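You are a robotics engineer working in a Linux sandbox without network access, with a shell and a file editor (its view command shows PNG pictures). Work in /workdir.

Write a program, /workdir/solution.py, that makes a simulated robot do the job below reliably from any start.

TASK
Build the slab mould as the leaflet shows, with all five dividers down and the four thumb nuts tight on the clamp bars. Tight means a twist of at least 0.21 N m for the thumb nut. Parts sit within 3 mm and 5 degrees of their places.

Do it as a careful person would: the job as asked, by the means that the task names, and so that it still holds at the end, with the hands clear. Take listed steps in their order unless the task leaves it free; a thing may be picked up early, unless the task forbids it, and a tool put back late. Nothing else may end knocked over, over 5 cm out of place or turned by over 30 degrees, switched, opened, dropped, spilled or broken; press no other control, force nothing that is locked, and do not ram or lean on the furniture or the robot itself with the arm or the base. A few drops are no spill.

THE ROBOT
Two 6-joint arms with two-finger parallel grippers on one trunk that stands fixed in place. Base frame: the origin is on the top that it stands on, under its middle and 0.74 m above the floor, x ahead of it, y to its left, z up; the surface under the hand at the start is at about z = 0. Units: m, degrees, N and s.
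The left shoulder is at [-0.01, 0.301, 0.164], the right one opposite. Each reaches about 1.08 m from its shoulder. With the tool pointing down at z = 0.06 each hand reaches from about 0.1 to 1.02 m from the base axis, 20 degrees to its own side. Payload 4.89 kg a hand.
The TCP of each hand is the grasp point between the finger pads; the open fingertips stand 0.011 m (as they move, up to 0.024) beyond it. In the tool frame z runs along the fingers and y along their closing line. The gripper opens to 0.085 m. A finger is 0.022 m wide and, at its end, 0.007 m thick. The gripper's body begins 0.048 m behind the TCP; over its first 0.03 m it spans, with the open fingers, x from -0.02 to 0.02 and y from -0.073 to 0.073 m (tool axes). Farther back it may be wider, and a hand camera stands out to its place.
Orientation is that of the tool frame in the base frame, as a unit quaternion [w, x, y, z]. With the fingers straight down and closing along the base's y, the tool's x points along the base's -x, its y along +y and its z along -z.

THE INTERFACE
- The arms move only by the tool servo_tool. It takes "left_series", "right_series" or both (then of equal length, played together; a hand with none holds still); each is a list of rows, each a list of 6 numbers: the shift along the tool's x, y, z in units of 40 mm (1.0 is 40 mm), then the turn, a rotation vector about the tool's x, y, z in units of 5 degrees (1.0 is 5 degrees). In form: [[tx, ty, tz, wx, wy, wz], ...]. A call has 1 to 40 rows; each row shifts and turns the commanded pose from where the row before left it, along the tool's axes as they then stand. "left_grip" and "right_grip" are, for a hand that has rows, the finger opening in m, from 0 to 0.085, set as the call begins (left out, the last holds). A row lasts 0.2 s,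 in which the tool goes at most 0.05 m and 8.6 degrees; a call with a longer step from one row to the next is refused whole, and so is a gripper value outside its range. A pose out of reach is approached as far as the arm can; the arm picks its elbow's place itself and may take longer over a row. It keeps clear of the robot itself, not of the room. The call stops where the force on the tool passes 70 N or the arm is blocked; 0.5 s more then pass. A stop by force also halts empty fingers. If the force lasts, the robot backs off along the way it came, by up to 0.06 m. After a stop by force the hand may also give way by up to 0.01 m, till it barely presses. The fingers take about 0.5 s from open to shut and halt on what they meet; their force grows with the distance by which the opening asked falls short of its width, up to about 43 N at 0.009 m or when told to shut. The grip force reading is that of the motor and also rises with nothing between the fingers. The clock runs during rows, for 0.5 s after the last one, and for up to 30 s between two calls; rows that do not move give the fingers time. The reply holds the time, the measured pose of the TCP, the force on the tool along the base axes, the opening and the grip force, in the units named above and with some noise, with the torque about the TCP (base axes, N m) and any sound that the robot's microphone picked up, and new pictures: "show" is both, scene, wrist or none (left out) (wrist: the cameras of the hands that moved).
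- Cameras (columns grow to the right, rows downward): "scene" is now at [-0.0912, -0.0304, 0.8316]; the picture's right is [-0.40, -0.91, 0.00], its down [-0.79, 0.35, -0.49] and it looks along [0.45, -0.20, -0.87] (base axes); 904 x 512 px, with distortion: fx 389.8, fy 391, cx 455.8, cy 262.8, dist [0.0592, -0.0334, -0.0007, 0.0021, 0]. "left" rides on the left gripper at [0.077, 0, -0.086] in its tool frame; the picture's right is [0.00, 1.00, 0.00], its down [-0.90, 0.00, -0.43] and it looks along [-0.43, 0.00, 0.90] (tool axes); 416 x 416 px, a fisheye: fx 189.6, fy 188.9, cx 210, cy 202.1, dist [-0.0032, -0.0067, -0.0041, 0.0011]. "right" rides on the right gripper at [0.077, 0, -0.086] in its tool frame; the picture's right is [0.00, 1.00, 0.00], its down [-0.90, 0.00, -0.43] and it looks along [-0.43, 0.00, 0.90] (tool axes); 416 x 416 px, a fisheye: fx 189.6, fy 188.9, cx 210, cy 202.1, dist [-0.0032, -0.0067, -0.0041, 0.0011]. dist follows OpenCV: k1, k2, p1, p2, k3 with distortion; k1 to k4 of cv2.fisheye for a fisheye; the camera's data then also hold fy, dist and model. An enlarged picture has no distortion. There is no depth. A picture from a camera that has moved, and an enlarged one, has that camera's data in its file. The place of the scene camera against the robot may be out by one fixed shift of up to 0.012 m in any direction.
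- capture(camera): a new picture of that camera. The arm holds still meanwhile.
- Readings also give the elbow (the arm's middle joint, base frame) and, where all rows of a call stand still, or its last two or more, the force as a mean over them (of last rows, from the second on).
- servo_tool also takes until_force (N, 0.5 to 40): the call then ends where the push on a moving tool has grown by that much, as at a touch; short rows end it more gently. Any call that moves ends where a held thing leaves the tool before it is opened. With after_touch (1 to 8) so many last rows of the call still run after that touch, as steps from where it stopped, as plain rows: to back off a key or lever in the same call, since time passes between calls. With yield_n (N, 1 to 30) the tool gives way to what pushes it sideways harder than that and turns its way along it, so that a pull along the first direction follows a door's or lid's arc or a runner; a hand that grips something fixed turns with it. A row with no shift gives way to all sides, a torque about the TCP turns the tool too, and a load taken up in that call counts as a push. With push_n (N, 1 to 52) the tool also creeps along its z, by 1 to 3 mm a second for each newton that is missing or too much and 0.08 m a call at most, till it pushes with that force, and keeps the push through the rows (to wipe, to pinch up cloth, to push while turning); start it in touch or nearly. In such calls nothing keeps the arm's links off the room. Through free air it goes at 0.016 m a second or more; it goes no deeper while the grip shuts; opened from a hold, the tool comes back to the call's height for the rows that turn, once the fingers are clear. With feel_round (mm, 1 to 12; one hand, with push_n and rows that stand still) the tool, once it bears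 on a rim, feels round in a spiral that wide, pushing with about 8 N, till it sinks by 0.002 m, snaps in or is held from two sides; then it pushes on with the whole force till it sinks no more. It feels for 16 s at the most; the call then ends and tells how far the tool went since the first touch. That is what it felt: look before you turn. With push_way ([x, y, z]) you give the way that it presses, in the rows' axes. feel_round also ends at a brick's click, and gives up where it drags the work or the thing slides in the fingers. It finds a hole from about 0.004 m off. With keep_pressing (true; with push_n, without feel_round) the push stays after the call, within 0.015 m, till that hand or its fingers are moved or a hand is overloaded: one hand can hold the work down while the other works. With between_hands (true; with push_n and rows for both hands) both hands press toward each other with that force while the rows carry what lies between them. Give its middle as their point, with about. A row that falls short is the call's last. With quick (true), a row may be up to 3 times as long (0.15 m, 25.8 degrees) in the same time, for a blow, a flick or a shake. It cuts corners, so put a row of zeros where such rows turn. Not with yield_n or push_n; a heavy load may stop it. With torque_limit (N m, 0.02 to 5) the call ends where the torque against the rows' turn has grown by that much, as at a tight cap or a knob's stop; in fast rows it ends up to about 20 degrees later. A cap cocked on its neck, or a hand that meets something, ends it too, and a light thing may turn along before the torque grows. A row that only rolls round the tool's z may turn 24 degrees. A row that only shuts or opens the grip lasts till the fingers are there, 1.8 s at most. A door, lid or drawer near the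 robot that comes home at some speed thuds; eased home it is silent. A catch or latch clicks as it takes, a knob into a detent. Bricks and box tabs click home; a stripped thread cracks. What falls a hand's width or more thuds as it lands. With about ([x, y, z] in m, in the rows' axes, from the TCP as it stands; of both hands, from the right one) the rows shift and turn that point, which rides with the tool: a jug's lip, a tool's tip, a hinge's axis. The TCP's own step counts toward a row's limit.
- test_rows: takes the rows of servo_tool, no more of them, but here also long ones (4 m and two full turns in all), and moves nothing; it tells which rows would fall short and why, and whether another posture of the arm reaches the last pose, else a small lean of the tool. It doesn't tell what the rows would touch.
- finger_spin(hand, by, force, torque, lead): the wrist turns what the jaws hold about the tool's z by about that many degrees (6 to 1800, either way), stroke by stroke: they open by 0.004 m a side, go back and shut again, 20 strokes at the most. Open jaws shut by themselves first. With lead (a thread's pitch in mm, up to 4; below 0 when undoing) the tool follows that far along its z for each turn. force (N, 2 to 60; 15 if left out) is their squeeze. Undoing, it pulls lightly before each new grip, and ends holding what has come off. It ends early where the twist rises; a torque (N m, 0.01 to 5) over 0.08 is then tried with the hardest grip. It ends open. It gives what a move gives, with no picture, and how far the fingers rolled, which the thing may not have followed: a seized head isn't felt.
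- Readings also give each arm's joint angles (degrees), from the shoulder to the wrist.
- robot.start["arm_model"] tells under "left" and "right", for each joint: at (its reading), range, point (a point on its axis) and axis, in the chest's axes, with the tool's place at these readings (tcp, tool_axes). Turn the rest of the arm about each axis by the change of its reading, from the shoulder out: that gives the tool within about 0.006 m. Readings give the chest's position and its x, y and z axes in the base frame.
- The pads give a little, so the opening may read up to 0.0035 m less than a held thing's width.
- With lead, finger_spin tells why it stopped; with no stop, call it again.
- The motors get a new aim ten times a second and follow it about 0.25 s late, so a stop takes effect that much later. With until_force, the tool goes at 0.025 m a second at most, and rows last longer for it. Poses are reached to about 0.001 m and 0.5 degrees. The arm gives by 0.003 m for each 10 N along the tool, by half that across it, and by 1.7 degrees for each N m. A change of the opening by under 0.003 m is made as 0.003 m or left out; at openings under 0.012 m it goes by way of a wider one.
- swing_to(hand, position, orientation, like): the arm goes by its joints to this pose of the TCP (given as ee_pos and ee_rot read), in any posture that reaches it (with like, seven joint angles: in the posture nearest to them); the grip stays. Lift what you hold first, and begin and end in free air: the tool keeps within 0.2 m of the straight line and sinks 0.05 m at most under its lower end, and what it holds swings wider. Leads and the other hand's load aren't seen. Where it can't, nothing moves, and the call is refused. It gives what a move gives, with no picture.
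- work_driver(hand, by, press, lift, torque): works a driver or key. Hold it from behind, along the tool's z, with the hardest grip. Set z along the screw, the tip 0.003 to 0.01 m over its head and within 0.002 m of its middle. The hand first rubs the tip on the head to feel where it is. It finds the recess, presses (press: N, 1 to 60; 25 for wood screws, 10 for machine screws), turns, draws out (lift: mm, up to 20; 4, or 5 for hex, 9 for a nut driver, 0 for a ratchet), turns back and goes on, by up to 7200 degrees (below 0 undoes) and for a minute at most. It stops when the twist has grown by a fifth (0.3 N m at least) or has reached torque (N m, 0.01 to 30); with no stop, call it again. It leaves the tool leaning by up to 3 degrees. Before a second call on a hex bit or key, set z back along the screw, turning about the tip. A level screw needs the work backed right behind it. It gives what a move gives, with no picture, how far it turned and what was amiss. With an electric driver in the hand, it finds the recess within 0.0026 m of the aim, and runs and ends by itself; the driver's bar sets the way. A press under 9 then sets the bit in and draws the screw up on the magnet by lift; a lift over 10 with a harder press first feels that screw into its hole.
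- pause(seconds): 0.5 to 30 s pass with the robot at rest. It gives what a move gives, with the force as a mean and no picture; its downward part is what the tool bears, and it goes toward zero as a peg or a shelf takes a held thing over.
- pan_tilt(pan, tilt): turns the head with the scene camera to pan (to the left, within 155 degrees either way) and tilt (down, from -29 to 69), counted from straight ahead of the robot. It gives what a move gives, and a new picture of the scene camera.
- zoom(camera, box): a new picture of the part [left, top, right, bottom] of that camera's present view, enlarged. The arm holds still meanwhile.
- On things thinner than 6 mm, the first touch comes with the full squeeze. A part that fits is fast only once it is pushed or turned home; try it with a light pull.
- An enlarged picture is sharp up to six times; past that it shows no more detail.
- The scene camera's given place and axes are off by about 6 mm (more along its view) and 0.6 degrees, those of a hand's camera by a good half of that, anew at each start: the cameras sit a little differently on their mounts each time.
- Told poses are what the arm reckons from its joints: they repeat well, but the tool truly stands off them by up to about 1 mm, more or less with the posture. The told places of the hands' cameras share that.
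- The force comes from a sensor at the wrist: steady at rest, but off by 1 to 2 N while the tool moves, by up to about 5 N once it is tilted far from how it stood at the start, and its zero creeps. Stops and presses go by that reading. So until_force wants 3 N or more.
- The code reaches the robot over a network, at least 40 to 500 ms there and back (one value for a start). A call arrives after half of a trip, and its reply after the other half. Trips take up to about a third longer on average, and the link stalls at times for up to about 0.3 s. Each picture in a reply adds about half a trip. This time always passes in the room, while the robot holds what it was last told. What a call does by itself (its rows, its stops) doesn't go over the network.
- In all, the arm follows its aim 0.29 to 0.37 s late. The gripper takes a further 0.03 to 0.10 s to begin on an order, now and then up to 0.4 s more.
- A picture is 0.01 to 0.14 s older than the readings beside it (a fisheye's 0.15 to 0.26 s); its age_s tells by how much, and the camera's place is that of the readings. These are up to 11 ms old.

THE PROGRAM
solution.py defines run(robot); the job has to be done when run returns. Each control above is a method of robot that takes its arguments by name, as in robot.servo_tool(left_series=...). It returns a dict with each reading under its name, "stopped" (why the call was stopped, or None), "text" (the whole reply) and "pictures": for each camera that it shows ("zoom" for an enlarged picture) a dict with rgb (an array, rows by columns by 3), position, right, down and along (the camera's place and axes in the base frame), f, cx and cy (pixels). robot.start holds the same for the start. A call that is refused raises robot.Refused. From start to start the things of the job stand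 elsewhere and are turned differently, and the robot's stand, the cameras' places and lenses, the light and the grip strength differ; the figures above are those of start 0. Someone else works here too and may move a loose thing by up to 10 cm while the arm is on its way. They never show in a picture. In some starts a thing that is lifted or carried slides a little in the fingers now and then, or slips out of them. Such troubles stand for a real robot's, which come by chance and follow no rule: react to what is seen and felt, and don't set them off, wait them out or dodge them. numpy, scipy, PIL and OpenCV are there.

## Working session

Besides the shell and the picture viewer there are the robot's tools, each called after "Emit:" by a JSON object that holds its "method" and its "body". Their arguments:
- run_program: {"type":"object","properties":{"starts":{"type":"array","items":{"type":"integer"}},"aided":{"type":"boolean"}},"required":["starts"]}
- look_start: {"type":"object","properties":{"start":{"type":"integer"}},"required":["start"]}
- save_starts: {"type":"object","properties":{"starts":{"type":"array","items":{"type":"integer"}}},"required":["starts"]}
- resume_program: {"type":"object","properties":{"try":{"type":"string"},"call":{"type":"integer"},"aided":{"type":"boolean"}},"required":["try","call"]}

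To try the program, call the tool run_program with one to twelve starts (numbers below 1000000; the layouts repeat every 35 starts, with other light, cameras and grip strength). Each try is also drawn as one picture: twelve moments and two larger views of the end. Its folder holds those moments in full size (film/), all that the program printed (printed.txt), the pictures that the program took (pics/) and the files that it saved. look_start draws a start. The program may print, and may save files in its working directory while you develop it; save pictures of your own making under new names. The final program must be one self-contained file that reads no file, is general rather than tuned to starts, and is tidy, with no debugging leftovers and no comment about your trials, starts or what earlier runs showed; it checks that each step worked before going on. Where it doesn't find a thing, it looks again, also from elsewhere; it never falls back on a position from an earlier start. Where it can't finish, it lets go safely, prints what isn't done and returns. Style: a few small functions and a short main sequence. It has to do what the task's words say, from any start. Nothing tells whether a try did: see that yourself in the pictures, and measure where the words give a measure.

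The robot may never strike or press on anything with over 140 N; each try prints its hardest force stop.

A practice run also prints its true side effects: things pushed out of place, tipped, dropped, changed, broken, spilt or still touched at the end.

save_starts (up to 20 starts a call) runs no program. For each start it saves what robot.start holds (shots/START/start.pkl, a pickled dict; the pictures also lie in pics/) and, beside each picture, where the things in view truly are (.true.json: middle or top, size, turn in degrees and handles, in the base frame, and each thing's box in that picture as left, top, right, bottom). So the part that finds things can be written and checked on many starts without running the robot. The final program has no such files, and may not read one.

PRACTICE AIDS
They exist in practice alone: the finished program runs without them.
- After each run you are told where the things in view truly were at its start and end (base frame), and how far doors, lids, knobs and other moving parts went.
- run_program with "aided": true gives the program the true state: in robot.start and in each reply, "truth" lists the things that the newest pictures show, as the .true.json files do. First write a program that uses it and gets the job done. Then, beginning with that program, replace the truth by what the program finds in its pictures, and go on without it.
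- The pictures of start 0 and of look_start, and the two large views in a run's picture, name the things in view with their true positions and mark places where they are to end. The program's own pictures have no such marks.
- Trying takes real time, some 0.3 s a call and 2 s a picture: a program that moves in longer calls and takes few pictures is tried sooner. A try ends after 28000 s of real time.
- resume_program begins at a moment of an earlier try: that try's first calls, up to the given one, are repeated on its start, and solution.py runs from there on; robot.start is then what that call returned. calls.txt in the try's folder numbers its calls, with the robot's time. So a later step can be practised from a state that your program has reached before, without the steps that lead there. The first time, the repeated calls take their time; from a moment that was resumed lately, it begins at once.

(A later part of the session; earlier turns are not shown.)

```bash
cd /workdir && cat src/25*.py src/27*.py
```

```text
# ---------------------------------------------------------------- finding things in a picture

CELL, CELLS = 2 * MM, 210


def slid(plan, x, y):
    """The plan's values at an offset (m) from each cell."""
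    return cv2.warpAffine(plan, np.float32([[1, 0, -x / CELL], [0, 1, -y / CELL]]), plan.shape[::-1])


def peaks(score, count, least, apart):
    score = score.copy()
    for _ in range(count):
        _, best, _, (column, row) = cv2.minMaxLoc(score)
        if best < least:
            return
        cv2.circle(score, (column, row), round(apart / CELL), 0, -1)
        yield best, pose((column - CELLS) * CELL, (row - CELLS) * CELL)


def match_outline(view, tint, centre, sides, yaws, least=.55):
    """Places (score, pose) near centre, best first, where a level outline has the tint inside and not outside. A side
    of the outline is (x, y, inward axis, inward sign, length, weight)."""
    plan, found = view.from_above(view.tints[tint], centre, CELL, CELLS), []
    for yaw in yaws:
        turned = cv2.warpAffine(plan, cv2.getRotationMatrix2D((CELLS, CELLS), float(yaw), 1), plan.shape,
                                borderValue=np.nan)
        steps = [np.clip(cv2.patchNaNs(np.roll(turned, -2, 1 - k) - np.roll(turned, 2, 1 - k), 0), -1, 1) for k in (0, 1)]
        lines = {(k, length): cv2.blur(steps[k], (1, round(length / CELL))[::1 - 2 * k])
                 for k, length in {(side[2], side[4]) for side in sides}}
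        score = sum(sign * weight * slid(lines[k, length], x, y) for x, y, k, sign, length, weight in sides)
        found += [(s, centre @ pose(yaw=yaw) @ T) for s, T in peaks(cv2.blur(score, (3, 3)), 4, least, .016)]
    kept = []
    for s, T in sorted(found, key=lambda f: -f[0]):
        if all((abs((inv(K) @ T)[:2, 3]) > [.06, .018]).any() for _, K in kept):
            kept.append((s, T))
    return kept


def match_discs(view, centre, count=8):
    """Places (score, pose) of dark discs as wide as a nut."""
    plan = view.from_above(view.tints["dark"], centre, CELL, CELLS)
    rim = [np.clip(np.nan_to_num(slid(plan, *way * .0095) - slid(plan, *way * .021)), -1, 1)
           for way in ring(0, 0, 0, 1000)[:, 2, :2]]
    score = np.sort(rim, 0)[:9].mean(0) * (plan > .8)
    return [(s, centre @ T) for s, T in peaks(cv2.blur(score, (3, 3)), count, .3, .025)]


def locate(view, kind, T, boxes=(), doubt=.008):
    """A standing part's pose near T, with its grooves on the side where they show, and how well it is borne out."""
    turn = 0 if kind is NUT else min(4., np.degrees(doubt / kind.length * 1.5))
    spread = dict(x=.01, y=.01, yaw=turn + .01)
    fits = [fit([view], kind.edges, T @ pose(yaw=flip), spread, boxes, dict(x=doubt * 1.3, y=doubt, yaw=turn))
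            for flip in ((0, 180) if kind in (SIDE, END) else (0,))]
    return max(fits, key=lambda f: f[1])


def spot(view, kind, boxes=(), foot=None):
    """Standing parts of a kind that the picture shows, as (trust, pose)."""
    foot, eye = kind.foot if foot is None else foot, view.told[:3, 3]
    if kind is NUT:
        matches = match_discs(view, pose(.38, eye[1], foot + .6 * kind.height))
    else:
        x, y = kind.length / 2, max(kind.width / 2, .004)
        sides = [side for s in (-1, 1) for side in ((0, -s * y, 1, s, kind.length, .35), (-s * x, 0, 0, s, kind.width, .15))]
        matches = match_outline(view, kind.tint, pose(.38, eye[1], foot + kind.height), sides, np.arange(-90, 90, 2.5))
    found = []
    for score, T in [m for m in matches if not hidden(eye, m[1][None, :3, 3], boxes)[0]][:6]:
        T, share = locate(view, kind, raised(T, foot - T[2, 3]), boxes, .002 if kind is NUT else .008)
        steepness = (eye[2] - foot) / norm(eye - T[:3, 3])
        found.append((score * share * steepness ** .5, T))
    return found


def sightings(views, kind, boxes=(), foot=None):
    """Poses at which the pictures show a part of the kind, the surest first. A second picture adds to the trust."""
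    groups = []
    for trust, T in sorted((found for view in views for found in spot(view, kind, boxes, foot)), key=lambda f: -f[0]):
        for first, trusts in groups:
            if gap(first, T)[0] < .015:
                trusts.append(trust)
                break
        else:
            groups.append((T, [trust]))
    return [T for T, trusts in sorted(groups, key=lambda g: -g[1][0] - .3 * sum(g[1][1:2])) if trusts[0] > .45]


def find_room(views, base):
    """Boxes for the leaflet that stands behind the base and for the walls at the table's far and right edges."""
    def best(x, y, sides, yaws, likely):
        found = [(score, T) for view in views
                 for score, T in match_outline(view, "pale", pose(x, view.told[1, 3] + y), sides, yaws, .7) if likely(T)]
        return [T for _, T in sorted(found, key=lambda f: -f[0])[:1]]

    front = [(0, 0, 0, 1, .42, .6), (.016, -.2125, 1, 1, .03, .2), (.016, .2125, 1, -1, .03, .2)]
    leaflet = best(.5, 0, front, np.arange(-12, 13), lambda T: .1 < (T - base)[0, 3] and gap(T, base)[0] < .36)
    far = best(.6, 0, [(0, 0, 0, 1, .25, 1)], [0], lambda T: T[0, 3] > .64)
    right = best(.35, -.3, [(0, 0, 1, -1, .5, 1)], [0], lambda T: (T - base)[1, 3] < -.4)
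    leaves = [(pose(.075, 0, .13, pitch=30), .15), (pose(.17, 0, .13, pitch=-8.7), .132)]
    return ([(T @ leaf, np.array([.004, .218, half])) for T in leaflet for leaf, half in leaves]
            + [(pose(T[0, 3] + .5), np.array([.53, 2, 2])) for T in far]
            + [(pose(0, T[1, 3] - .5), np.array([2, .495, 2])) for T in right])


# ---------------------------------------------------------------- finding a part that lies anyhow

ANY_WAY = dict(x=.004, y=.004, z=.004, yaw=3, pitch=3, roll=8)


class Sketch:
    """The straight edges in a picture, as a camera at its place that looks straight down would show them."""
    FOCAL, HALF, TURNS = 220, 340, 18

    def __init__(self, view, tint):
        self.eye = view.camera[:3, 3]
        plan, tinted = (view.from_above(image, pose(*self.eye[:2]), self.eye[2] / self.FOCAL, self.HALF)
                        for image in (view.image, view.tints[tint]))
        unseen, tinted = (cv2.dilate(np.uint8(mask), np.ones((7, 7))) > 0 for mask in (np.isnan(tinted), tinted > .6))
        detector = cv2.createLineSegmentDetector(quant=1.)
        found = [detector.detect(np.uint8(np.nan_to_num(plan[..., k]).clip(0, 255)))[0] for k in (0, 2)]
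        blank, self.lines = np.ones((self.TURNS, *unseen.shape), np.uint8), []
        for a, b in (line.reshape(2, 2) for lines in found if lines is not None for line in lines):
            u, v = np.linspace(a, b, 9).astype(int).clip(0, 2 * self.HALF).T
            for k in (-1, 0, 1):
                cv2.line(blank[(self.turn(b - a) + k) % self.TURNS], np.int32(a * 8), np.int32(b * 8), 0, shift=3)
            if norm(b - a) > 25 and (tinted & ~unseen)[v, u].mean() > .6:
                self.lines.append(np.c_[(np.array([a, b]) - self.HALF) / self.FOCAL, [-1, -1]])
        self.nearness = np.array([np.exp(-(cv2.distanceTransform(b, cv2.DIST_L2, 3).clip(0, 9) / 1.8) ** 2) for b in blank])
        self.nearness[:, np.pad(unseen[1:-1, 1:-1], 1, constant_values=True)] = .4

    def turn(self, way):
        return np.round(np.arctan2(way[..., 1], way[..., 0]) / np.pi * self.TURNS).astype(int) % self.TURNS

    def support(self, starts, ends, count=8):
        """How well lines in space lie on edges of the picture."""
        a, b = ((p - self.eye)[..., :2] / (self.eye - p)[..., 2:] * self.FOCAL + self.HALF + .5 for p in (starts, ends))
        turn = self.turn(b - a)
        points = ((a + (b - a) * (i + .5) / count).astype(int).clip(0, 2 * self.HALF) for i in range(count))
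        return sum(self.nearness[turn, p[..., 1], p[..., 0]] for p in points) / count


def rods(sketches):
    """Straight edges in space that all pictures bear out, as (start, end), the best first."""
    found = []
    for sketch in sketches:
        for rays in sketch.lines:
            heights = np.mgrid[0:.11:.003, 0:.11:.003].reshape(2, -1)
            a, b = sketch.eye + rays[:, None] * (sketch.eye[2] - heights)[..., None]
            length = norm(b - a, axis=1)
            score = np.mean([other.support(a, b) for other in sketches], 0) - .4 * abs(b - a)[:, 2] / length
            for _ in range(2):
                i = score.argmax()
                found.append((score[i] + length[i], a[i], b[i]))
                score[abs((a + b)[:, 2] - (a + b)[i, 2]) < .024] = 0
    return [rod for _, *rod in sorted(found, key=lambda f: -f[0])]


def box_edges(kind):
    """The twelve edges of a part's box: their ends, and the outward normals of the two faces that meet there."""
    axes = [np.roll(np.eye(3), -k, 0) * [[1], [a], [b]] for k in range(3) for a in (-1, 1) for b in (-1, 1)]
    along, one, other = np.swapaxes(axes, 0, 1)
    return np.stack([(one + other + s * along + [0, 0, 1]) * kind.size / 2 for s in (-1, 1)], 1), np.stack([one, other], 1)


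def outline_support(sketches, kind, poses):
    """For each pose, how well the edges of the part's box that face the cameras lie on edges of the pictures."""
    ends, normals = box_edges(kind)
    a, b = (ends[:, k] @ np.swapaxes(poses[:, :3, :3], 1, 2) + poses[:, None, :3, 3] for k in (0, 1))
    total = weights = 0
    for sketch in sketches:
        eye = (sketch.eye - poses[:, None, :3, 3]) @ poses[:, :3, :3] - ends[:, 0]
        weight = ((eye[:, :, None] * normals).sum(-1).max(-1) > 0) * np.minimum(np.repeat(kind.size, 4), .05)
        total, weights = total + (weight * sketch.support(a, b)).sum(1), weights + weight.sum(1)
    return total / weights


def along_rod(sketches, kind, a, b):
    """The best pose of a part that has one of its long edges on a rod."""
    (x, y, z), spare = b - a, max(kind.length - norm(b - a), 0) / 2 + .006
    rod = pose(*(a + b) / 2, np.degrees(np.arctan2(y, x)), -np.degrees(np.arctan2(z, np.hypot(x, y))))
    rolls = np.array([rod @ pose(roll=roll) @ pose(y=s * kind.width / 2) for roll in range(0, 360, 9) for s in (-1, 1)])
    rolls = rolls[[apply(T, box_edges(kind)[0][:4].mean(1))[:, 2].min() > -.008 for T in rolls]]
    poses = (rolls[:, None] @ np.array([pose(x) for x in np.arange(-spare, spare, .004)])).reshape(-1, 4, 4)
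    score = outline_support(sketches, kind, poses)
    return score.max(), poses[score.argmax()]


def right_way_up(views, kind, T):
    """Of a box's two poses, the one with a divider's slots where the pictures show them, else with its top up."""
    def merit(S):
        slots = apply(S, np.reshape(SLOTS.get(kind, ()), (-1, 1, 3)) + np.outer([-1, 0, 1], [.006, 0, 0]))
        marks = [norm(np.diff(cv2.remap(view.image, np.float32([view.project(slot)]), None, cv2.INTER_LINEAR)[0], axis=0), axis=1).min()
                 for view in views for slot in slots if view.sees(slot).all()]
        return np.minimum(marks, 40).sum() / (len(marks) + 1) + 3 * S[2, 2]
    return max(T, T @ pose(z=kind.height, pitch=180), key=merit)


def sunk(points, boxes):
    """The share of the points that lie well inside the boxes or under the table."""
    cores = [(T, np.maximum(half - .004, .004)) for T, half in boxes]
    return np.mean((box_overlap(np.c_[points, np.zeros(len(points))][:, None], cores) > 0) | (points[:, 2] < -.004))


def distinct(items, points, apart, count):
    """The first few items whose points do not all lie near those of an earlier one."""
    kept = []
    for item in items:
        own = points(item)
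        if len(kept) < count and all(norm(own[:, None] - other, axis=2).min(1).max() > apart for other in kept):
            kept.append(own)
            yield item


def find_lying(views, kind, boxes):
    """Poses, as (trust, pose), of a board, bar or divider that may lie in any way and is none of the boxes."""
    name, ends, inside = "white" if kind is LONG else kind.tint, box_edges(kind)[0], part_balls(kind)[:, :3]
    sketches = [Sketch(view, name) for view in views]
    known = [(T, half + .002) for T, half in boxes if half[1] < .1]
    new = [rod for rod in distinct(rods(sketches), np.array, .006, 300)
           if box_overlap(np.c_[rod, [0, 0]][:, None], known).min() < 0]
    guesses = sorted((along_rod(sketches, kind, *rod) for rod in new[:90]), key=lambda guess: -guess[0])
    guesses = [T for _, T in guesses if sunk(apply(T, inside), boxes) < .2]
    edges = np.concatenate([strokes(pair / MM, closed=False) for pair in ends])
    for T in distinct(guesses, lambda T: apply(T, ends[:4].reshape(-1, 3)), .004, 24):
        for reaches in ((5, 3, 2), (3, 2, 2)):
            T, share = fit(views, edges, T, ANY_WAY, boxes + [kind.box(T)], reaches=reaches)
        tint = np.concatenate([view.sample(view.tints[name], apply(T, inside)) for view in views])
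        if sunk(apply(T, inside), boxes) < .1:
            tinted = sum(tint > .4) / (sum(np.isfinite(tint)) + 1)
            yield share * (outline_support(sketches, kind, T[None])[0] * tinted) ** .5, right_way_up(views, kind, T)


def roundness(view, points):
    """How clearly the picture shows, at each point, a dark lump of a nut's size with a sharp rim."""
    samples = points[:, None, None] + np.arange(.007, .02, .003)[:, None, None] * ring(0, 0, 0, 1000, 24)[:, 2]
    dark = view.sample(view.tints["dark"], samples.reshape(-1, 3)).reshape(samples.shape[:3])
    outward, sideways = dark[:, :-2] - dark[:, 2:], abs(np.roll(dark, 1, 2) - np.roll(dark, -1, 2))[:, 1:-1]
    steps = np.nan_to_num(np.clip((outward - sideways) / (abs(outward) + .15), 0, 1) * (dark[:, :-2] > .8)).max(1)
    return np.sort(steps)[:, :18].mean(1)


def dark_lumps(views, boxes):
    """Places in space, as (trust, pose), at which all pictures show something like a nut."""
    for first in views:
        eye = first.camera[:3, 3]
        for _, T in match_discs(first, pose(*eye[:2], .02), 20):
            near = T[:3, 3] + np.array(list(itertools.product((0, -.003, .003), (0, -.003, .003), (0,))))
            points = (eye + np.multiply.outer(eye[2] - np.arange(.009, .105, .004), near - eye) / (eye[2] - .02)).reshape(-1, 3)
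            seen = [np.repeat(view.sees(points[::9], boxes), 9) for view in views]
            trust = sum(shown * roundness(view, points) for view, shown in zip(views, seen)) / (sum(seen) + 1)
            yield trust.max(), pose(*points[trust.argmax()])


def nut_poses(views, zooms, point, boxes):
    """Poses, as (trust, pose), of a nut near a point that may lie in any way."""
    edges = np.concatenate([ring(0, 0, z, r, round(2 * r)) for z, r in ((16.8, 14.5), (5.2, 14.6), (0, 7.7), (0, 4.5), (17, 4.5))])

    def solid(T):
        return [(T @ pose(z=z, yaw=yaw), np.array([r, .27 * r, half]))
                for yaw in range(0, 180, 30) for z, r, half in ((KNOB, .014, .006), (.003, .0076, .003))]
    for yaw, pitch in [(0, 0), (0, 180)] + [(yaw, 90) for yaw in range(0, 360, 30)]:
        T = pose(*point, yaw, pitch) @ pose(z=-.01)
        turns = dict(pitch=1, roll=10 if pitch == 90 else 1)
        for pictures, reaches in ((views, (5, 3, 2)), (zooms, (10, 6, 4)), (zooms, (4, 3, 3))):
            T, share = fit(pictures, edges, T, dict(x=.004, y=.004, z=.004, **turns), boxes + solid(T), reaches=reaches)
        yield share * (1.1 if pitch == 180 else 1), T    # a nut on its head also shows the edges of an upright one


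def resting(kind, T):
    """The kind and the pose by which a part that lies anyhow is best described."""
    if kind is NUT:
        yaw, tilt = np.degrees(np.arctan2(T[1, 2], T[0, 2])), tilt_of(T)
        T = pose(*T[:3, 3], yaw, tilt)
        for fallen in [NUT_ON_SIDE, NUT_ON_HEAD][:round(tilt / 90)]:
            kind, T = fallen, T @ inv(fallen.step)
    elif T[2, 2] < abs(T[2, 1]):
        kind, T = LYING[kind], T @ pose(yaw=180 * (T[2, 1] > 0)) @ inv(LYING[kind].step)
    return kind, T
```

```bash
cd /workdir && cat src/30*.py src/35*.py
```

```text
# ---------------------------------------------------------------- driving an arm

TOOL = np.diag([-1., 1., -1., 1.])


class Trouble(Exception):
    """A step did not go as it should."""


class NoWay(Trouble):
    """An arm cannot get where it is needed."""


def between(A, B, step=.048, turn=8.3):
    """Poses along the straight way from A to B, B included."""
    spin = Rotation.from_matrix(A[:3, :3].T @ B[:3, :3]).as_rotvec()
    count = int(max(1, np.ceil(gap(A, B)[0] / step), np.ceil(np.degrees(norm(spin)) / turn)))
    return [frame(A[:3, :3] @ Rotation.from_rotvec(spin * s).as_matrix(), A[:3, 3] + (B - A)[:3, 3] * s)
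            for s in np.arange(1, count + 1) / count]


class Arm:
    """One arm with its gripper and camera. aim is the commanded pose of the hand, pose the measured one."""

    def __init__(self, robot, side, readings):
        self.robot, self.side, self.readings, self.other = robot, side, readings, None
        self.linkage = Linkage(np.add(readings["arm_model"][side]["point"][0], readings["chest position"]))
        self.aim = self.pose
        self.bracket = inv(self.pose) @ camera_pose(readings["pictures"][side])
        self.mount = np.eye(4)    # where the camera truly is, from where it is told to be
        self.held, self.hold = None, None    # the part in the fingers and its pose in the hand's frame
        self.errand = None    # what is to be done with that part

    def reading(self, name):
        return np.array(self.readings[f"{self.side}_{name}"], float)

    @property
    def pose(self):
        w, x, y, z = self.reading("ee_rot")
        return frame(Rotation.from_quat([x, y, z, w]).as_matrix(), self.reading("ee_pos")) @ TOOL

    @property
    def opening(self):
        return float(np.clip(self.reading("gripper_width"), 0, .085))

    @property
    def load(self):
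        return carried(self.hold, part_balls(self.held.kind, .003)) if self.held else NO_LOAD

    def feels(self, kind):
        """Whether the fingers stand as far apart as such a part is wide."""
        return max(kind.width - .004, .0012) < self.opening < kind.width + .004

    def body(self):
        return np.r_[self.linkage.balls([self.pose], self.opening)[0][0], self.linkage.column]

    def rows(self, poses):
        steps = [TOOL @ inv(A) @ B @ TOOL for A, B in zip([self.aim, *poses], poses)]
        return [[*map(float, S[:3, 3] / .04), *map(float, Rotation.from_matrix(S[:3, :3]).as_rotvec(degrees=True) / 5)]
                for S in steps]

    def follow(self, poses, grip=None, **options):
        """Send the hand through the poses. Returns why it stopped early, or None."""
        if grip is not None:
            options[f"{self.side}_grip"] = float(min(grip, .085))
        for i in range(0, len(poses), 40):
            start, end = self.aim, poses[i:i + 40][-1]
            reply = self.robot.servo_tool(**{f"{self.side}_series": self.rows(poses[i:i + 40])}, **options)
            self.readings.update(reply)
            stop = reply["stopped"] or ("out of reach" if "out of reach" in reply["text"] else None)
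            if stop and "row's line" in stop:
                way = (end - start)[:3, 3]
                self.aim = pose(*way * (way @ (self.pose - end)[:3, 3]) / (way @ way + 1e-12)) @ end
            else:
                self.aim = self.pose if stop or "push_n" in options else end
            if stop:
                return stop
        return None

    def move(self, *goals, rest=0, **options):
        poses = [T for A, B in zip([self.aim, *goals], goals) for T in between(A, B)]
        return self.follow(poses + poses[-1:] * rest, **options)

    def grip(self, opening):
        self.follow([self.aim], grip=opening)

    def look(self):
        """A picture taken with the hand at rest."""
        self.follow([self.aim], show="wrist")
        view = View(self.readings["pictures"][self.side], self)
        shift, turn = gap(view.hand, self.aim)
        if shift > 1.5 * MM or turn > .6:
            self.aim = view.hand
        return view

    def zoom(self, view, point, half=35):
        u, v = np.clip(view.project(point), half, np.array(view.rgb.shape[1::-1]) - half).astype(int).tolist()
        reply = self.robot.zoom(camera=self.side, box=[u - half, v - half, u + half, v + half])
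        return View(reply["pictures"]["zoom"], self)


# ---------------------------------------------------------------- what is known of the table

VOXEL, GRID_CORNER, GRID_SHAPE = .01, np.array([-.1, -1.1, .005]), (90, 200, 30)


def clutter_distance(views, boxes):
    """For each voxel over the table, how far it is from coloured things other than the boxes."""
    index = np.indices(GRID_SHAPE[:2] + (14,)).reshape(3, -1).T
    for view in views:
        index = index[view.sample(view.tints["coloured"], GRID_CORNER + index * VOXEL) != 0]
    points, votes = GRID_CORNER + index * VOXEL, 0
    for view in views:
        eye = view.camera[:3, 3]
        known = hidden(eye, 2 * points - eye, [(T, half + .012) for T, half in boxes])
        votes = votes + (view.sample(view.tints["coloured"], points) == 1) * ~known
    free = np.ones(GRID_SHAPE, bool)
    free[tuple(index[votes >= 3].T)] = free[-1, -1, 0] = False
    return distance_transform_edt(free) * VOXEL


class Bench:
    """The arms, the base, the parts, the walls and whatever else is in the way."""

    def __init__(self, robot):
        self.readings = dict(robot.start)
        left, right = self.arms = [Arm(robot, side, self.readings) for side in ("left", "right")]
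        left.other, right.other = right, left
        self.base, self.parts, self.room, self.clutter = None, [], [], np.ones(GRID_SHAPE)
        self.lost = []       # parts that have fallen, at their last known poses
        self.rack = {}       # for each divider, the piece of the rack that it stood in
        self.bumps = []      # boxes for unseen things that the fingers have met
        self.mistakes = []   # places where a closer look showed no part
        self.setbacks = 0    # how many steps in a row have gone wrong
        self.rounds = itertools.count()

    def loose(self, kind=None):
        return [part for part in self.parts if part.seat is None and kind in (None, part.kind)]

    def built(self, kind=None):
        return [part for part in self.parts if part.seat is not None and kind in (None, part.kind)]

    def open_slots(self, kind):
        return [slot for slot in range(kind.count) if slot not in [part.slot for part in self.built(kind)]]

    def move_base(self, T):
        self.base.pose = T
        for part in self.built():
            part.pose = T @ part.seat

    def put(self, part, T):
        part.pose = T
        if part.kind.foot and T[2, 3] > .003:
            self.rack[part] = T @ pose(z=.012 - part.kind.foot), np.array([.05, .0165, .012])

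    def lose(self, part):
        """Note that it is no longer known how a part lies."""
        part.slot = part.seat = None
        if part in self.parts:
            self.parts.remove(part)
            self.lost.append(part)

    def surroundings(self, *but):
        """Boxes of everything but the mould, held parts and the parts named."""
        but = [*but, *(arm.held for arm in self.arms)]
        return [part.box for part in self.loose() if part not in but] + self.room + [*self.rack.values()]

    def boxes(self, *but):
        if not self.base:
            return []
        studs = [(self.base.pose @ pose(x, y, STUD_TOP / 2), np.array([.004, .004, STUD_TOP / 2])) for x, y, _ in STUDS]
        return self.surroundings(*but) + studs + [part.box for part in [self.base] + self.built() if part not in but]

    def overlap(self, balls, boxes):
        """How deep balls cut into the boxes or into the clutter, for each pose."""
        index = np.clip(np.round((balls[..., :3] - GRID_CORNER) / VOXEL).astype(int), 0, np.array(GRID_SHAPE) - 1)
        clutter = balls[..., 3] + VOXEL - self.clutter[tuple(np.moveaxis(index, -1, 0))]
        return np.maximum(box_overlap(balls, boxes + self.bumps) + MM, clutter.max(-1))

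    def vacant(self, kind, T, *but):
        """Whether a part could stand there, with all else where it is."""
        return box_overlap(carried([T], part_balls(kind) * [1, 1, 1, 0]), [
            (S, half + .004) for S, half in self.room + [p.box for p in [self.base] + self.parts if p not in but]])[0] < 0

    def take_stock(self, views):
        """Find all loose parts anew."""
        self.parts = self.built() + [arm.held for arm in self.arms if arm.held]
        self.bumps, self.rack = [], {part: box for part, box in self.rack.items() if part in self.parts}
        for kind in (SIDE, LONG, CROSS, BAR, END, NUT):
            found = [(sum(gap(T, wrong)[0] < .02 for wrong in self.mistakes), T)
                     for T in sightings(views, kind, self.boxes() if kind is NUT else self.room)]
            for mistakes, T in sorted(found, key=lambda f: f[0]):
                if mistakes < 2 and sum(part.kind is kind for part in self.parts) < kind.count and self.vacant(kind, T):
                    self.parts.append(Part(kind, T))
                    self.put(self.parts[-1], T)
        self.clutter = clutter_distance(views, self.boxes())

    def confirm(self, view, part, doubt=.006, least=.8):
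        """Measure a loose part where it is thought to be. Returns whether it is there."""
        T, share = locate(view, part.kind, part.pose, self.boxes(part), doubt)
        if share > .8:
            self.put(part, T)
        return share > least

    def track(self, view, part):
        """Find a loose part that may have been moved. Returns whether it was found."""
        found = [T for trust, T in spot(view, part.kind, self.room, part.pose[2, 3])
                 if trust > .6 and gap(T, part.pose)[0] < .16
                 and all(gap(T, other.pose)[0] > .012 for other in self.parts if other is not part)
                 and self.vacant(part.kind, T, *self.loose())]
        if found:
            T = min(found, key=lambda T: gap(T, part.pose)[0])
            turned = part.kind not in (SIDE, END) and gap(T, part.pose)[1] > 90
            self.put(part, T @ pose(yaw=180 * turned))
        return bool(found) and self.confirm(view, part, .002)

    def review(self, view, but=None):
        """Bring the loose parts that a close picture shows well up to date."""
        for part in self.loose():
            points = apply(part.pose, part.kind.edges[:, 2])
            if part is not but and norm((part.pose - view.told)[:2, 3]) < .18 and view.sees(points, self.boxes(part)).mean() > .7:
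                self.confirm(view, part) or self.track(view, part)

    def refresh(self, view, target):
        """Bring a part and its neighbours up to date. Returns whether the part is there."""
        self.review(view, target)
        return self.track(view, target) or target.kind is NUT and self.confirm(view, target)

    def measure_mould(self, view, boxes=(), doubt=0.):
        """Measure where the mould stands, then each board on it. Returns the share of its edges that is borne out."""
        edges = np.concatenate([BASE.edges] + [apply(part.seat, part.kind.edges) for part in self.built()])
        T, share = fit([view], edges, self.base.pose, dict(x=.005, y=.005, z=.0005, yaw=2), self.boxes() + list(boxes),
                       dict(x=doubt, y=doubt, yaw=300 * doubt) if doubt else None)
        if share > .7:
            self.move_base(T)
            for part in self.built(SIDE) + self.built(END) + self.built(LONG):
                S, good = fit([view], part.kind.edges, part.pose, dict(x=.0005, y=.0005, yaw=.25),
                              self.boxes(part) + list(boxes), reaches=(2, 2))
                if good > .7:
                    part.seat = inv(T) @ S
            self.move_base(raised(T, -T[2, 3]))
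        return share

    def track_mould(self, view, boxes=()):
        """Find the mould, which may have been moved. Returns whether it was found."""
        before = self.base.pose
        if self.measure_mould(view, boxes) > .8 or self.measure_mould(view, boxes, .012) > .75:
            return True
        guesses = [T for _, T in spot(view, BASE)] + [
            T @ inv(part.seat) for part in self.built(SIDE) for _, T in spot(view, SIDE, foot=BASE.height)]
        for T in guesses:
            self.move_base(T @ pose(yaw=180 * (gap(T, before)[1] > 90)))
            if gap(T, before)[0] < .2 and self.measure_mould(view, boxes, .004) > .8:
                return True
        self.move_base(before)
        return False
```

```bash
cd /workdir && cat src/40*.py src/45*.py
```

```text
# ---------------------------------------------------------------- ways through the air

TOO_RISKY = 3.    # a cost of 1 stands for touching, and each further 1 for a millimetre of overlap
CRUISE = .125     # the height at which a hand or its load passes over the things on the table
HIGH = .38        # the height of a hand that looks over the table or waits


def price(depth, margin):
    return np.clip(1 + depth / margin, 0, 1) + np.maximum(depth, 0) / MM


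def risk(bench, arm, hands, opening, load=NO_LOAD, part=None, margin=.005, others=None):
    """The cost of each pose of a hand. With a part named, that part and the load may touch things."""
    balls, own = arm.linkage.balls(hands, opening, load)
    others = arm.other.linkage.column if others is None else others
    things = bench.overlap(balls[:, len(load) if part else 0:], bench.boxes(part))
    return np.maximum(price(things, margin), price(3 * np.maximum(own, ball_overlap(balls, others) + .008), .075))


def around(arm, radius, bearing, z, yaw, pitch=0., roll=0.):
    """A hand's pose, given from the arm's column."""
    x, y, _ = arm.linkage.shoulder
    return pose(x + radius * np.cos(np.radians(bearing)), y + radius * np.sin(np.radians(bearing)), z, yaw, pitch, roll)


def polar(arm, T):
    """The arguments of around for a pose, with the yaw unwound as the wrist has it."""
    x, y, _ = T[:3, 3] - arm.linkage.shoulder
    _, pitch, roll = Rotation.from_matrix(T[:3, :3]).as_euler("ZYX", degrees=True)
    yaw = arm.linkage.heading(T) + arm.linkage.twist(T)
    return np.array([np.hypot(x, y), np.degrees(np.arctan2(y, x)), T[2, 3], yaw, pitch, roll])


def ways(arm, start, goal, height):
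    """Ways from start to goal, the plainest first: up, round the arm's column, down."""
    a, b = polar(arm, start), polar(arm, goal)
    for extra, radius, early in itertools.product((0, .08, .2, .35), (None, .36, .43, .5, .28), (None, 1, 0)):
        stops = np.array([a, a, a, a, b, b, b, b])
        stops[1:7, 2] = np.maximum(stops[1:7, 2], height + extra)
        if radius:
            stops[2:6, 0] = radius
        if early is not None:
            stops[3:5, 3:] = (b if early else a)[3:]
        way = []
        for p, q in zip(stops, stops[1:]):
            out, turn, up = (q - p)[:3]
            count = int(np.ceil(max(norm([out, np.radians(turn) * max(p[0], q[0]), up]) / .047, norm((q - p)[3:]) / 8)))
            way += [around(arm, *p + (q - p) * (i + 1) / count) for i in range(count)]
        yield way or [goal]


def route(bench, arm, start, goal, opening, load=NO_LOAD, others=None):
    """The safest way from start to goal, as (cost, poses)."""
    hang = max([TIP] + [T[2, 3] - z + r - .005 for T in (start, goal) for *_, z, r in carried(T, load)])
    first, last = risk(bench, arm, [start, goal], opening, load, margin=.025, others=others)
    best = np.inf, np.inf, None
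    for way in ways(arm, start, goal, CRUISE + hang):
        dense = [T for A, B in zip([start, *way], way) for T in between(A, B, .025, 9)]
        costs = risk(bench, arm, dense, opening, load, margin=.025, others=others)
        score = costs.max() + .3 * costs.mean() + .004 * len(way)
        if score < best[0]:
            best = score, costs.max(), way
        if costs.max() < max(first, last, .2) + .1:
            break
    return max(last, best[1] - max(0, first - 1)), best[2]


def stand_aside(bench, arm, swept):
    """Move the idle arm out of the space (balls) that the other one needs."""
    swept = swept[np.unique(np.round(swept / .02), axis=0, return_index=True)[1]]
    spots = np.array([arm.aim] + [around(arm, radius, bearing, z, bearing - 20 * arm.linkage.sign)
                                  for radius in (.3, .42) for bearing in range(-100, 101, 10) for z in (HIGH, .62)])
    crowding = price(ball_overlap(arm.linkage.balls(spots, arm.opening, arm.load)[0], swept) + .008, .04)
    costs = crowding + risk(bench, arm, spots, arm.opening, arm.load, margin=.03) + norm(
        spots[:, :3, 3] - arm.aim[:3, 3], axis=1) / 2
    if crowding[0] < .2:
        return
    for i in np.argsort(costs)[:30]:
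        if i == 0:
            break
        cost, way = route(bench, arm, arm.aim, spots[i], arm.opening, arm.load, arm.other.body())
        if cost < TOO_RISKY:
            travel(arm, way)
            break


def travel(arm, way, **options):
    stop = arm.move(*way, **options)
    if stop:
        raise Trouble(f"the {arm.side} arm was stopped on its way ({stop})")


def go(bench, arm, goal, then=(), grip=None, alone=True):
    """Take a hand to a pose in free air; if alone, with the other arm clear of that and of the poses that follow."""
    opening, limit = max(arm.opening, grip or 0), TOO_RISKY + max(0, bench.setbacks - 2)
    cost, way = route(bench, arm, arm.aim, goal, opening, arm.load)
    if cost < limit:
        if alone:
            stand_aside(bench, arm.other, arm.linkage.balls([*way, *then], opening, arm.load)[0].reshape(-1, 4))
        cost, way = route(bench, arm, arm.aim, goal, opening, arm.load, arm.other.body())
    if cost >= limit:
        raise NoWay(f"the {arm.side} arm has no free way")
    travel(arm, way, grip=grip)


# ---------------------------------------------------------------- choosing grips

LOOK, LOOK_OPENING = .085, .06    # how far back from its grip a hand looks at a part, and how wide open
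THIN = .005    # parts lower than this are gripped with the fingertips resting on what they lie on
TIPPING = {NUT_ON_SIDE: (45, 0, .006), NUT_ON_HEAD: (36, .0045, .003)}    # the hand's lean; the knob's place on the pads
Grip = namedtuple("Grip", "cost arm part hand opening hold")    # hand: its pose in the part's frame; hold: the reverse
Plan = namedtuple("Plan", "cost grip slot turn opening")


def holds(kind, leaning=False, makeshift=False):
    """Ways to hold a part, as (cost, pose of the hand in the part's frame). Makeshift ones serve only to take it
    out of a tight spot."""
    if kind in TIPPING:
        full, aside, depth = TIPPING[kind]
        return [(2.5 * (lean < full), pose(z=kind.step[2, 3], pitch=lean) @ pose(-aside * np.sign(lean), 0, TIP - depth, flip))
                for lean in (full, 0, 18, -18, -36) for flip in (0, 180)]
    offsets = [x for x in (0, .029, -.029, .056, -.056, .075, -.075) if abs(x) < (.3 + .05 * leaning) * kind.length]
    pitches = (0, 12, -12, 24, -24, 36, -36) if makeshift or leaning and kind is not NUT else (0,)
    rolls = (0, 6, -6, 12, -12) if makeshift and kind in (BAR, NUT) else (0,)
    flips, z = ((0,), .012) if kind is NUT else ((0, 180), max(kind.height - .014, .0105))
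    if kind in LYING.values():
        z, pitches = (z - .004, pitches) if kind.height > THIN else (.0065, (0,))
    found = []
    for x, flip, pitch, roll in itertools.product(offsets, flips, pitches, rolls):
        hand = pose(x, 0, z + (.15 * abs(pitch) + .25 * abs(roll)) * MM, flip, pitch, roll) @ pose(z=TIP - .008)
        end = apply(inv(hand), (kind.length / 2 * (1 if flip else -1), 0, kind.height)) - EYE
        blind = kind.foot > 0 and end[0] < .6 * end[2]    # the divider's end would be out of the camera's sight
        found.append((abs(x) / .05 + abs(pitch - 3) / 25 + abs(roll) / 8 + 1.5 * blind, hand))
    return found


def site_costs(bench, arm, part, hands):
    """Cost and finger opening for each pose of a hand that takes or leaves a part."""
    hands, width = np.array(hands), part.kind.width
    openings = width + np.array([.014, .007] if width > .01 else [.014])
    low = np.array([risk(bench, arm, hands, opening, part=part) + .4 * i for i, opening in enumerate(openings)])
    back = [risk(bench, arm, hands @ pose(z=z), opening, part=part)
            for z, opening in ((.025, openings[-1]), (LOOK, LOOK_OPENING))]
    return np.max([low.min(0), *back], 0) + abs(arm.linkage.twist(hands)) / 400, openings[low.argmin(0)]


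def grips(bench, arm, part, options):
    """The best grip on a part for each way to hold it."""
    spins = [pose(yaw=yaw) for yaw in (range(0, 360, 15) if part.kind in (NUT, NUT_ON_HEAD) else (0,))]
    hands = np.array([[spin @ G for spin in spins] for _, G in options])
    costs, openings = [a.reshape(hands.shape[:2]) for a in site_costs(bench, arm, part, part.pose @ hands.reshape(-1, 4, 4))]
    return [Grip(cost + costs[i, j], arm, part, hands[i, j], openings[i, j], inv(G))
            for i, (j, (cost, G)) in enumerate(zip(costs.argmin(1), options))]


def easy_grips(bench, part, arms):
    """The grips by which a part can be got hold of at all, the best first."""
    found = [grip for arm in arms for grip in grips(bench, arm, part, holds(part.kind, True, True))]
    return sorted((grip for grip in found if grip.cost < 2 * TOO_RISKY), key=lambda grip: grip.cost)


def plans(bench, arm, parts, slots, leaning):
    """For each part and slot, the ways in which an arm can take the one to the other."""
    kind = parts[0].kind
    options = holds(kind, leaning)
    turns = {SIDE: (0,), END: (0,), NUT: range(0, 360, 20)}.get(kind, (0, 180))
    takes = {part: grips(bench, arm, part, options) for part in parts}
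    for slot in slots:
        ends = [(i, turn) for i in range(len(options)) for turn in turns]
        seat = bench.base.pose @ SEATS[kind][slot]
        costs, openings = site_costs(bench, arm, Part(kind, seat), [seat @ pose(yaw=turn) @ options[i][1] for i, turn in ends])
        if kind is NUT:    # the hand needs room to turn on clockwise
            costs += np.mean([np.minimum(np.roll(costs, step), 3) for step in range(1, 9)], 0)
        for part, ((i, turn), cost, opening) in itertools.product(parts, zip(ends, costs, openings)):
            distance = gap(arm.aim, part.pose)[0] + gap(part.pose, seat)[0]
            yield Plan(takes[part][i].cost + cost + distance / 3, takes[part][i], slot, turn, opening)


def over(T):
    return raised(T, CRUISE - T[2, 3])


def carrying_cost(bench, grip, T):
    """What it costs, beyond the grips, to carry a part to a pose."""
    arm, part = grip.arm, grip.part
    load = carried(grip.hold, part_balls(part.kind))
    start, goal = part.pose @ grip.hand @ pose(z=LOOK), over(T) @ inv(grip.hold)
    ends = risk(bench, arm, [start, goal, T @ inv(grip.hold)], part.kind.width, load, part).max()
    return max(0, (ends if ends > TOO_RISKY else max(ends, route(bench, arm, start, goal, part.kind.width, load)[0])) - .8)


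def best_plan(bench, parts, slots, arms, upright=False):
    """The next part to build in, chosen so that the other parts of its kind can follow."""
    best = {}
    for leaning in (False, True):
        found = sorted((plan for arm in arms for plan in plans(bench, arm, parts, slots, leaning)), key=lambda p: p.cost)
        for pair in itertools.product(parts, slots):
            for plan in [plan for plan in found if (plan.grip.part, plan.slot) == pair][:12]:
                if pair in best and plan.cost > best[pair].cost - .2:
                    break
                if plan.cost < 2 * TOO_RISKY:
                    seat = bench.base.pose @ SEATS[parts[0].kind][plan.slot] @ pose(yaw=plan.turn)
                    plan = plan._replace(cost=plan.cost + carrying_cost(bench, plan.grip, seat))
                best[pair] = min(best.get(pair, plan), plan, key=lambda p: p.cost)
        table = [[min(best[part, slot].cost, 8 + best[part, slot].cost / 1e3) for slot in slots] for part in parts]
        chosen = [best[parts[i], slots[j]] for i, j in zip(*linear_sum_assignment(table))]
        if max(plan.cost for plan in chosen) < 2 or upright or parts[0].kind is NUT:
            break
    return min(chosen, key=lambda plan: plan.cost)


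# ---------------------------------------------------------------- looking round

def peek(bench, arm, goals):
    """A picture from the first of the poses that the hand can get to, as a list of one or none."""
    for goal in goals:
        try:
            go(bench, arm, goal, grip=None if arm.held else .085)
            return [arm.look()]
        except NoWay:
            continue
    return []


def find_base_and_room(bench, views):
    if not bench.base:
        bench.base = next((Part(BASE, T) for T in sightings(views, BASE)), None)
    if bench.base and len(bench.room) < 4:
        bench.room = find_room(views, bench.base.pose)


def look_round(bench):
    """Pictures from high over the whole table, each round from slightly different places."""
    left, right = bench.arms
    shift, views = .15 * (next(bench.rounds) * .38 % 1), []
    for arm in bench.arms:
        views += peek(bench, arm, [pose(*arm.aim[:2, 3], HIGH)])
    for x, y in ((.32, 0), (.46, .15), (.32, .28), (.44, .42)):
        views += peek(bench, left, [pose(x + more, y - shift / 2, HIGH) for more in (0, .08)])
    find_base_and_room(bench, views)
    for x, y in ((.34, -.12), (.46, -.27), (.36, -.42), (.46, -.57), (.36, -.72), (.46, -.82)):
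        if y + shift > (bench.base.pose[1, 3] if bench.base else 0) - .42:
            views += peek(bench, right, [pose(x + more, y + shift, HIGH) for more in (0, .08, -.08)])
            find_base_and_room(bench, views)
    if not bench.base:
        raise Trouble("the base is not to be seen")
    return views


def calibrate(bench, arm):
    """Find how a hand's camera sits on its mount, from pictures of the base taken with the hand turned."""
    radius, bearing, *_ = polar(arm, bench.base.pose)
    views = []
    for twist, z, aside in ((-80, .2, .04), (0, .16, -.04), (80, .22, .02)):
        yaw = bearing + twist - 10 * arm.linkage.sign
        views += peek(bench, arm, [around(arm, np.clip(radius, .32 + more, .8 - more), bearing + swing, z + more, yaw)
                                   @ pose(.04, aside) for swing in (0, 20, -20) for more in (0, .06, .12)])
    if len(views) < 2 or not bench.track_mould(views[-1]):
        raise Trouble("the base is not where it was")
    mount, base = arm.mount, bench.base.pose
    looks = [(view, lambda x, camera=view.camera, edges=BASE.edges[view.sees(apply(base, BASE.edges[:, 2]), bench.boxes())]:
              apply(inv(camera @ pose(*x[:6])) @ base @ pose(x[6], x[7], 0, x[8]), edges)) for view in views]
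    x, good = refine(looks, [.004] * 3 + [.4] * 3 + [.005, .005, 2], (12, 8, 5, 3, 2, 2))
    if good.mean() < .85:
        raise Trouble("the pictures of the base do not agree")
    arm.mount = mount @ pose(*x[:6])
    bench.move_base(base @ pose(x[6], x[7], 0, x[8]))
```

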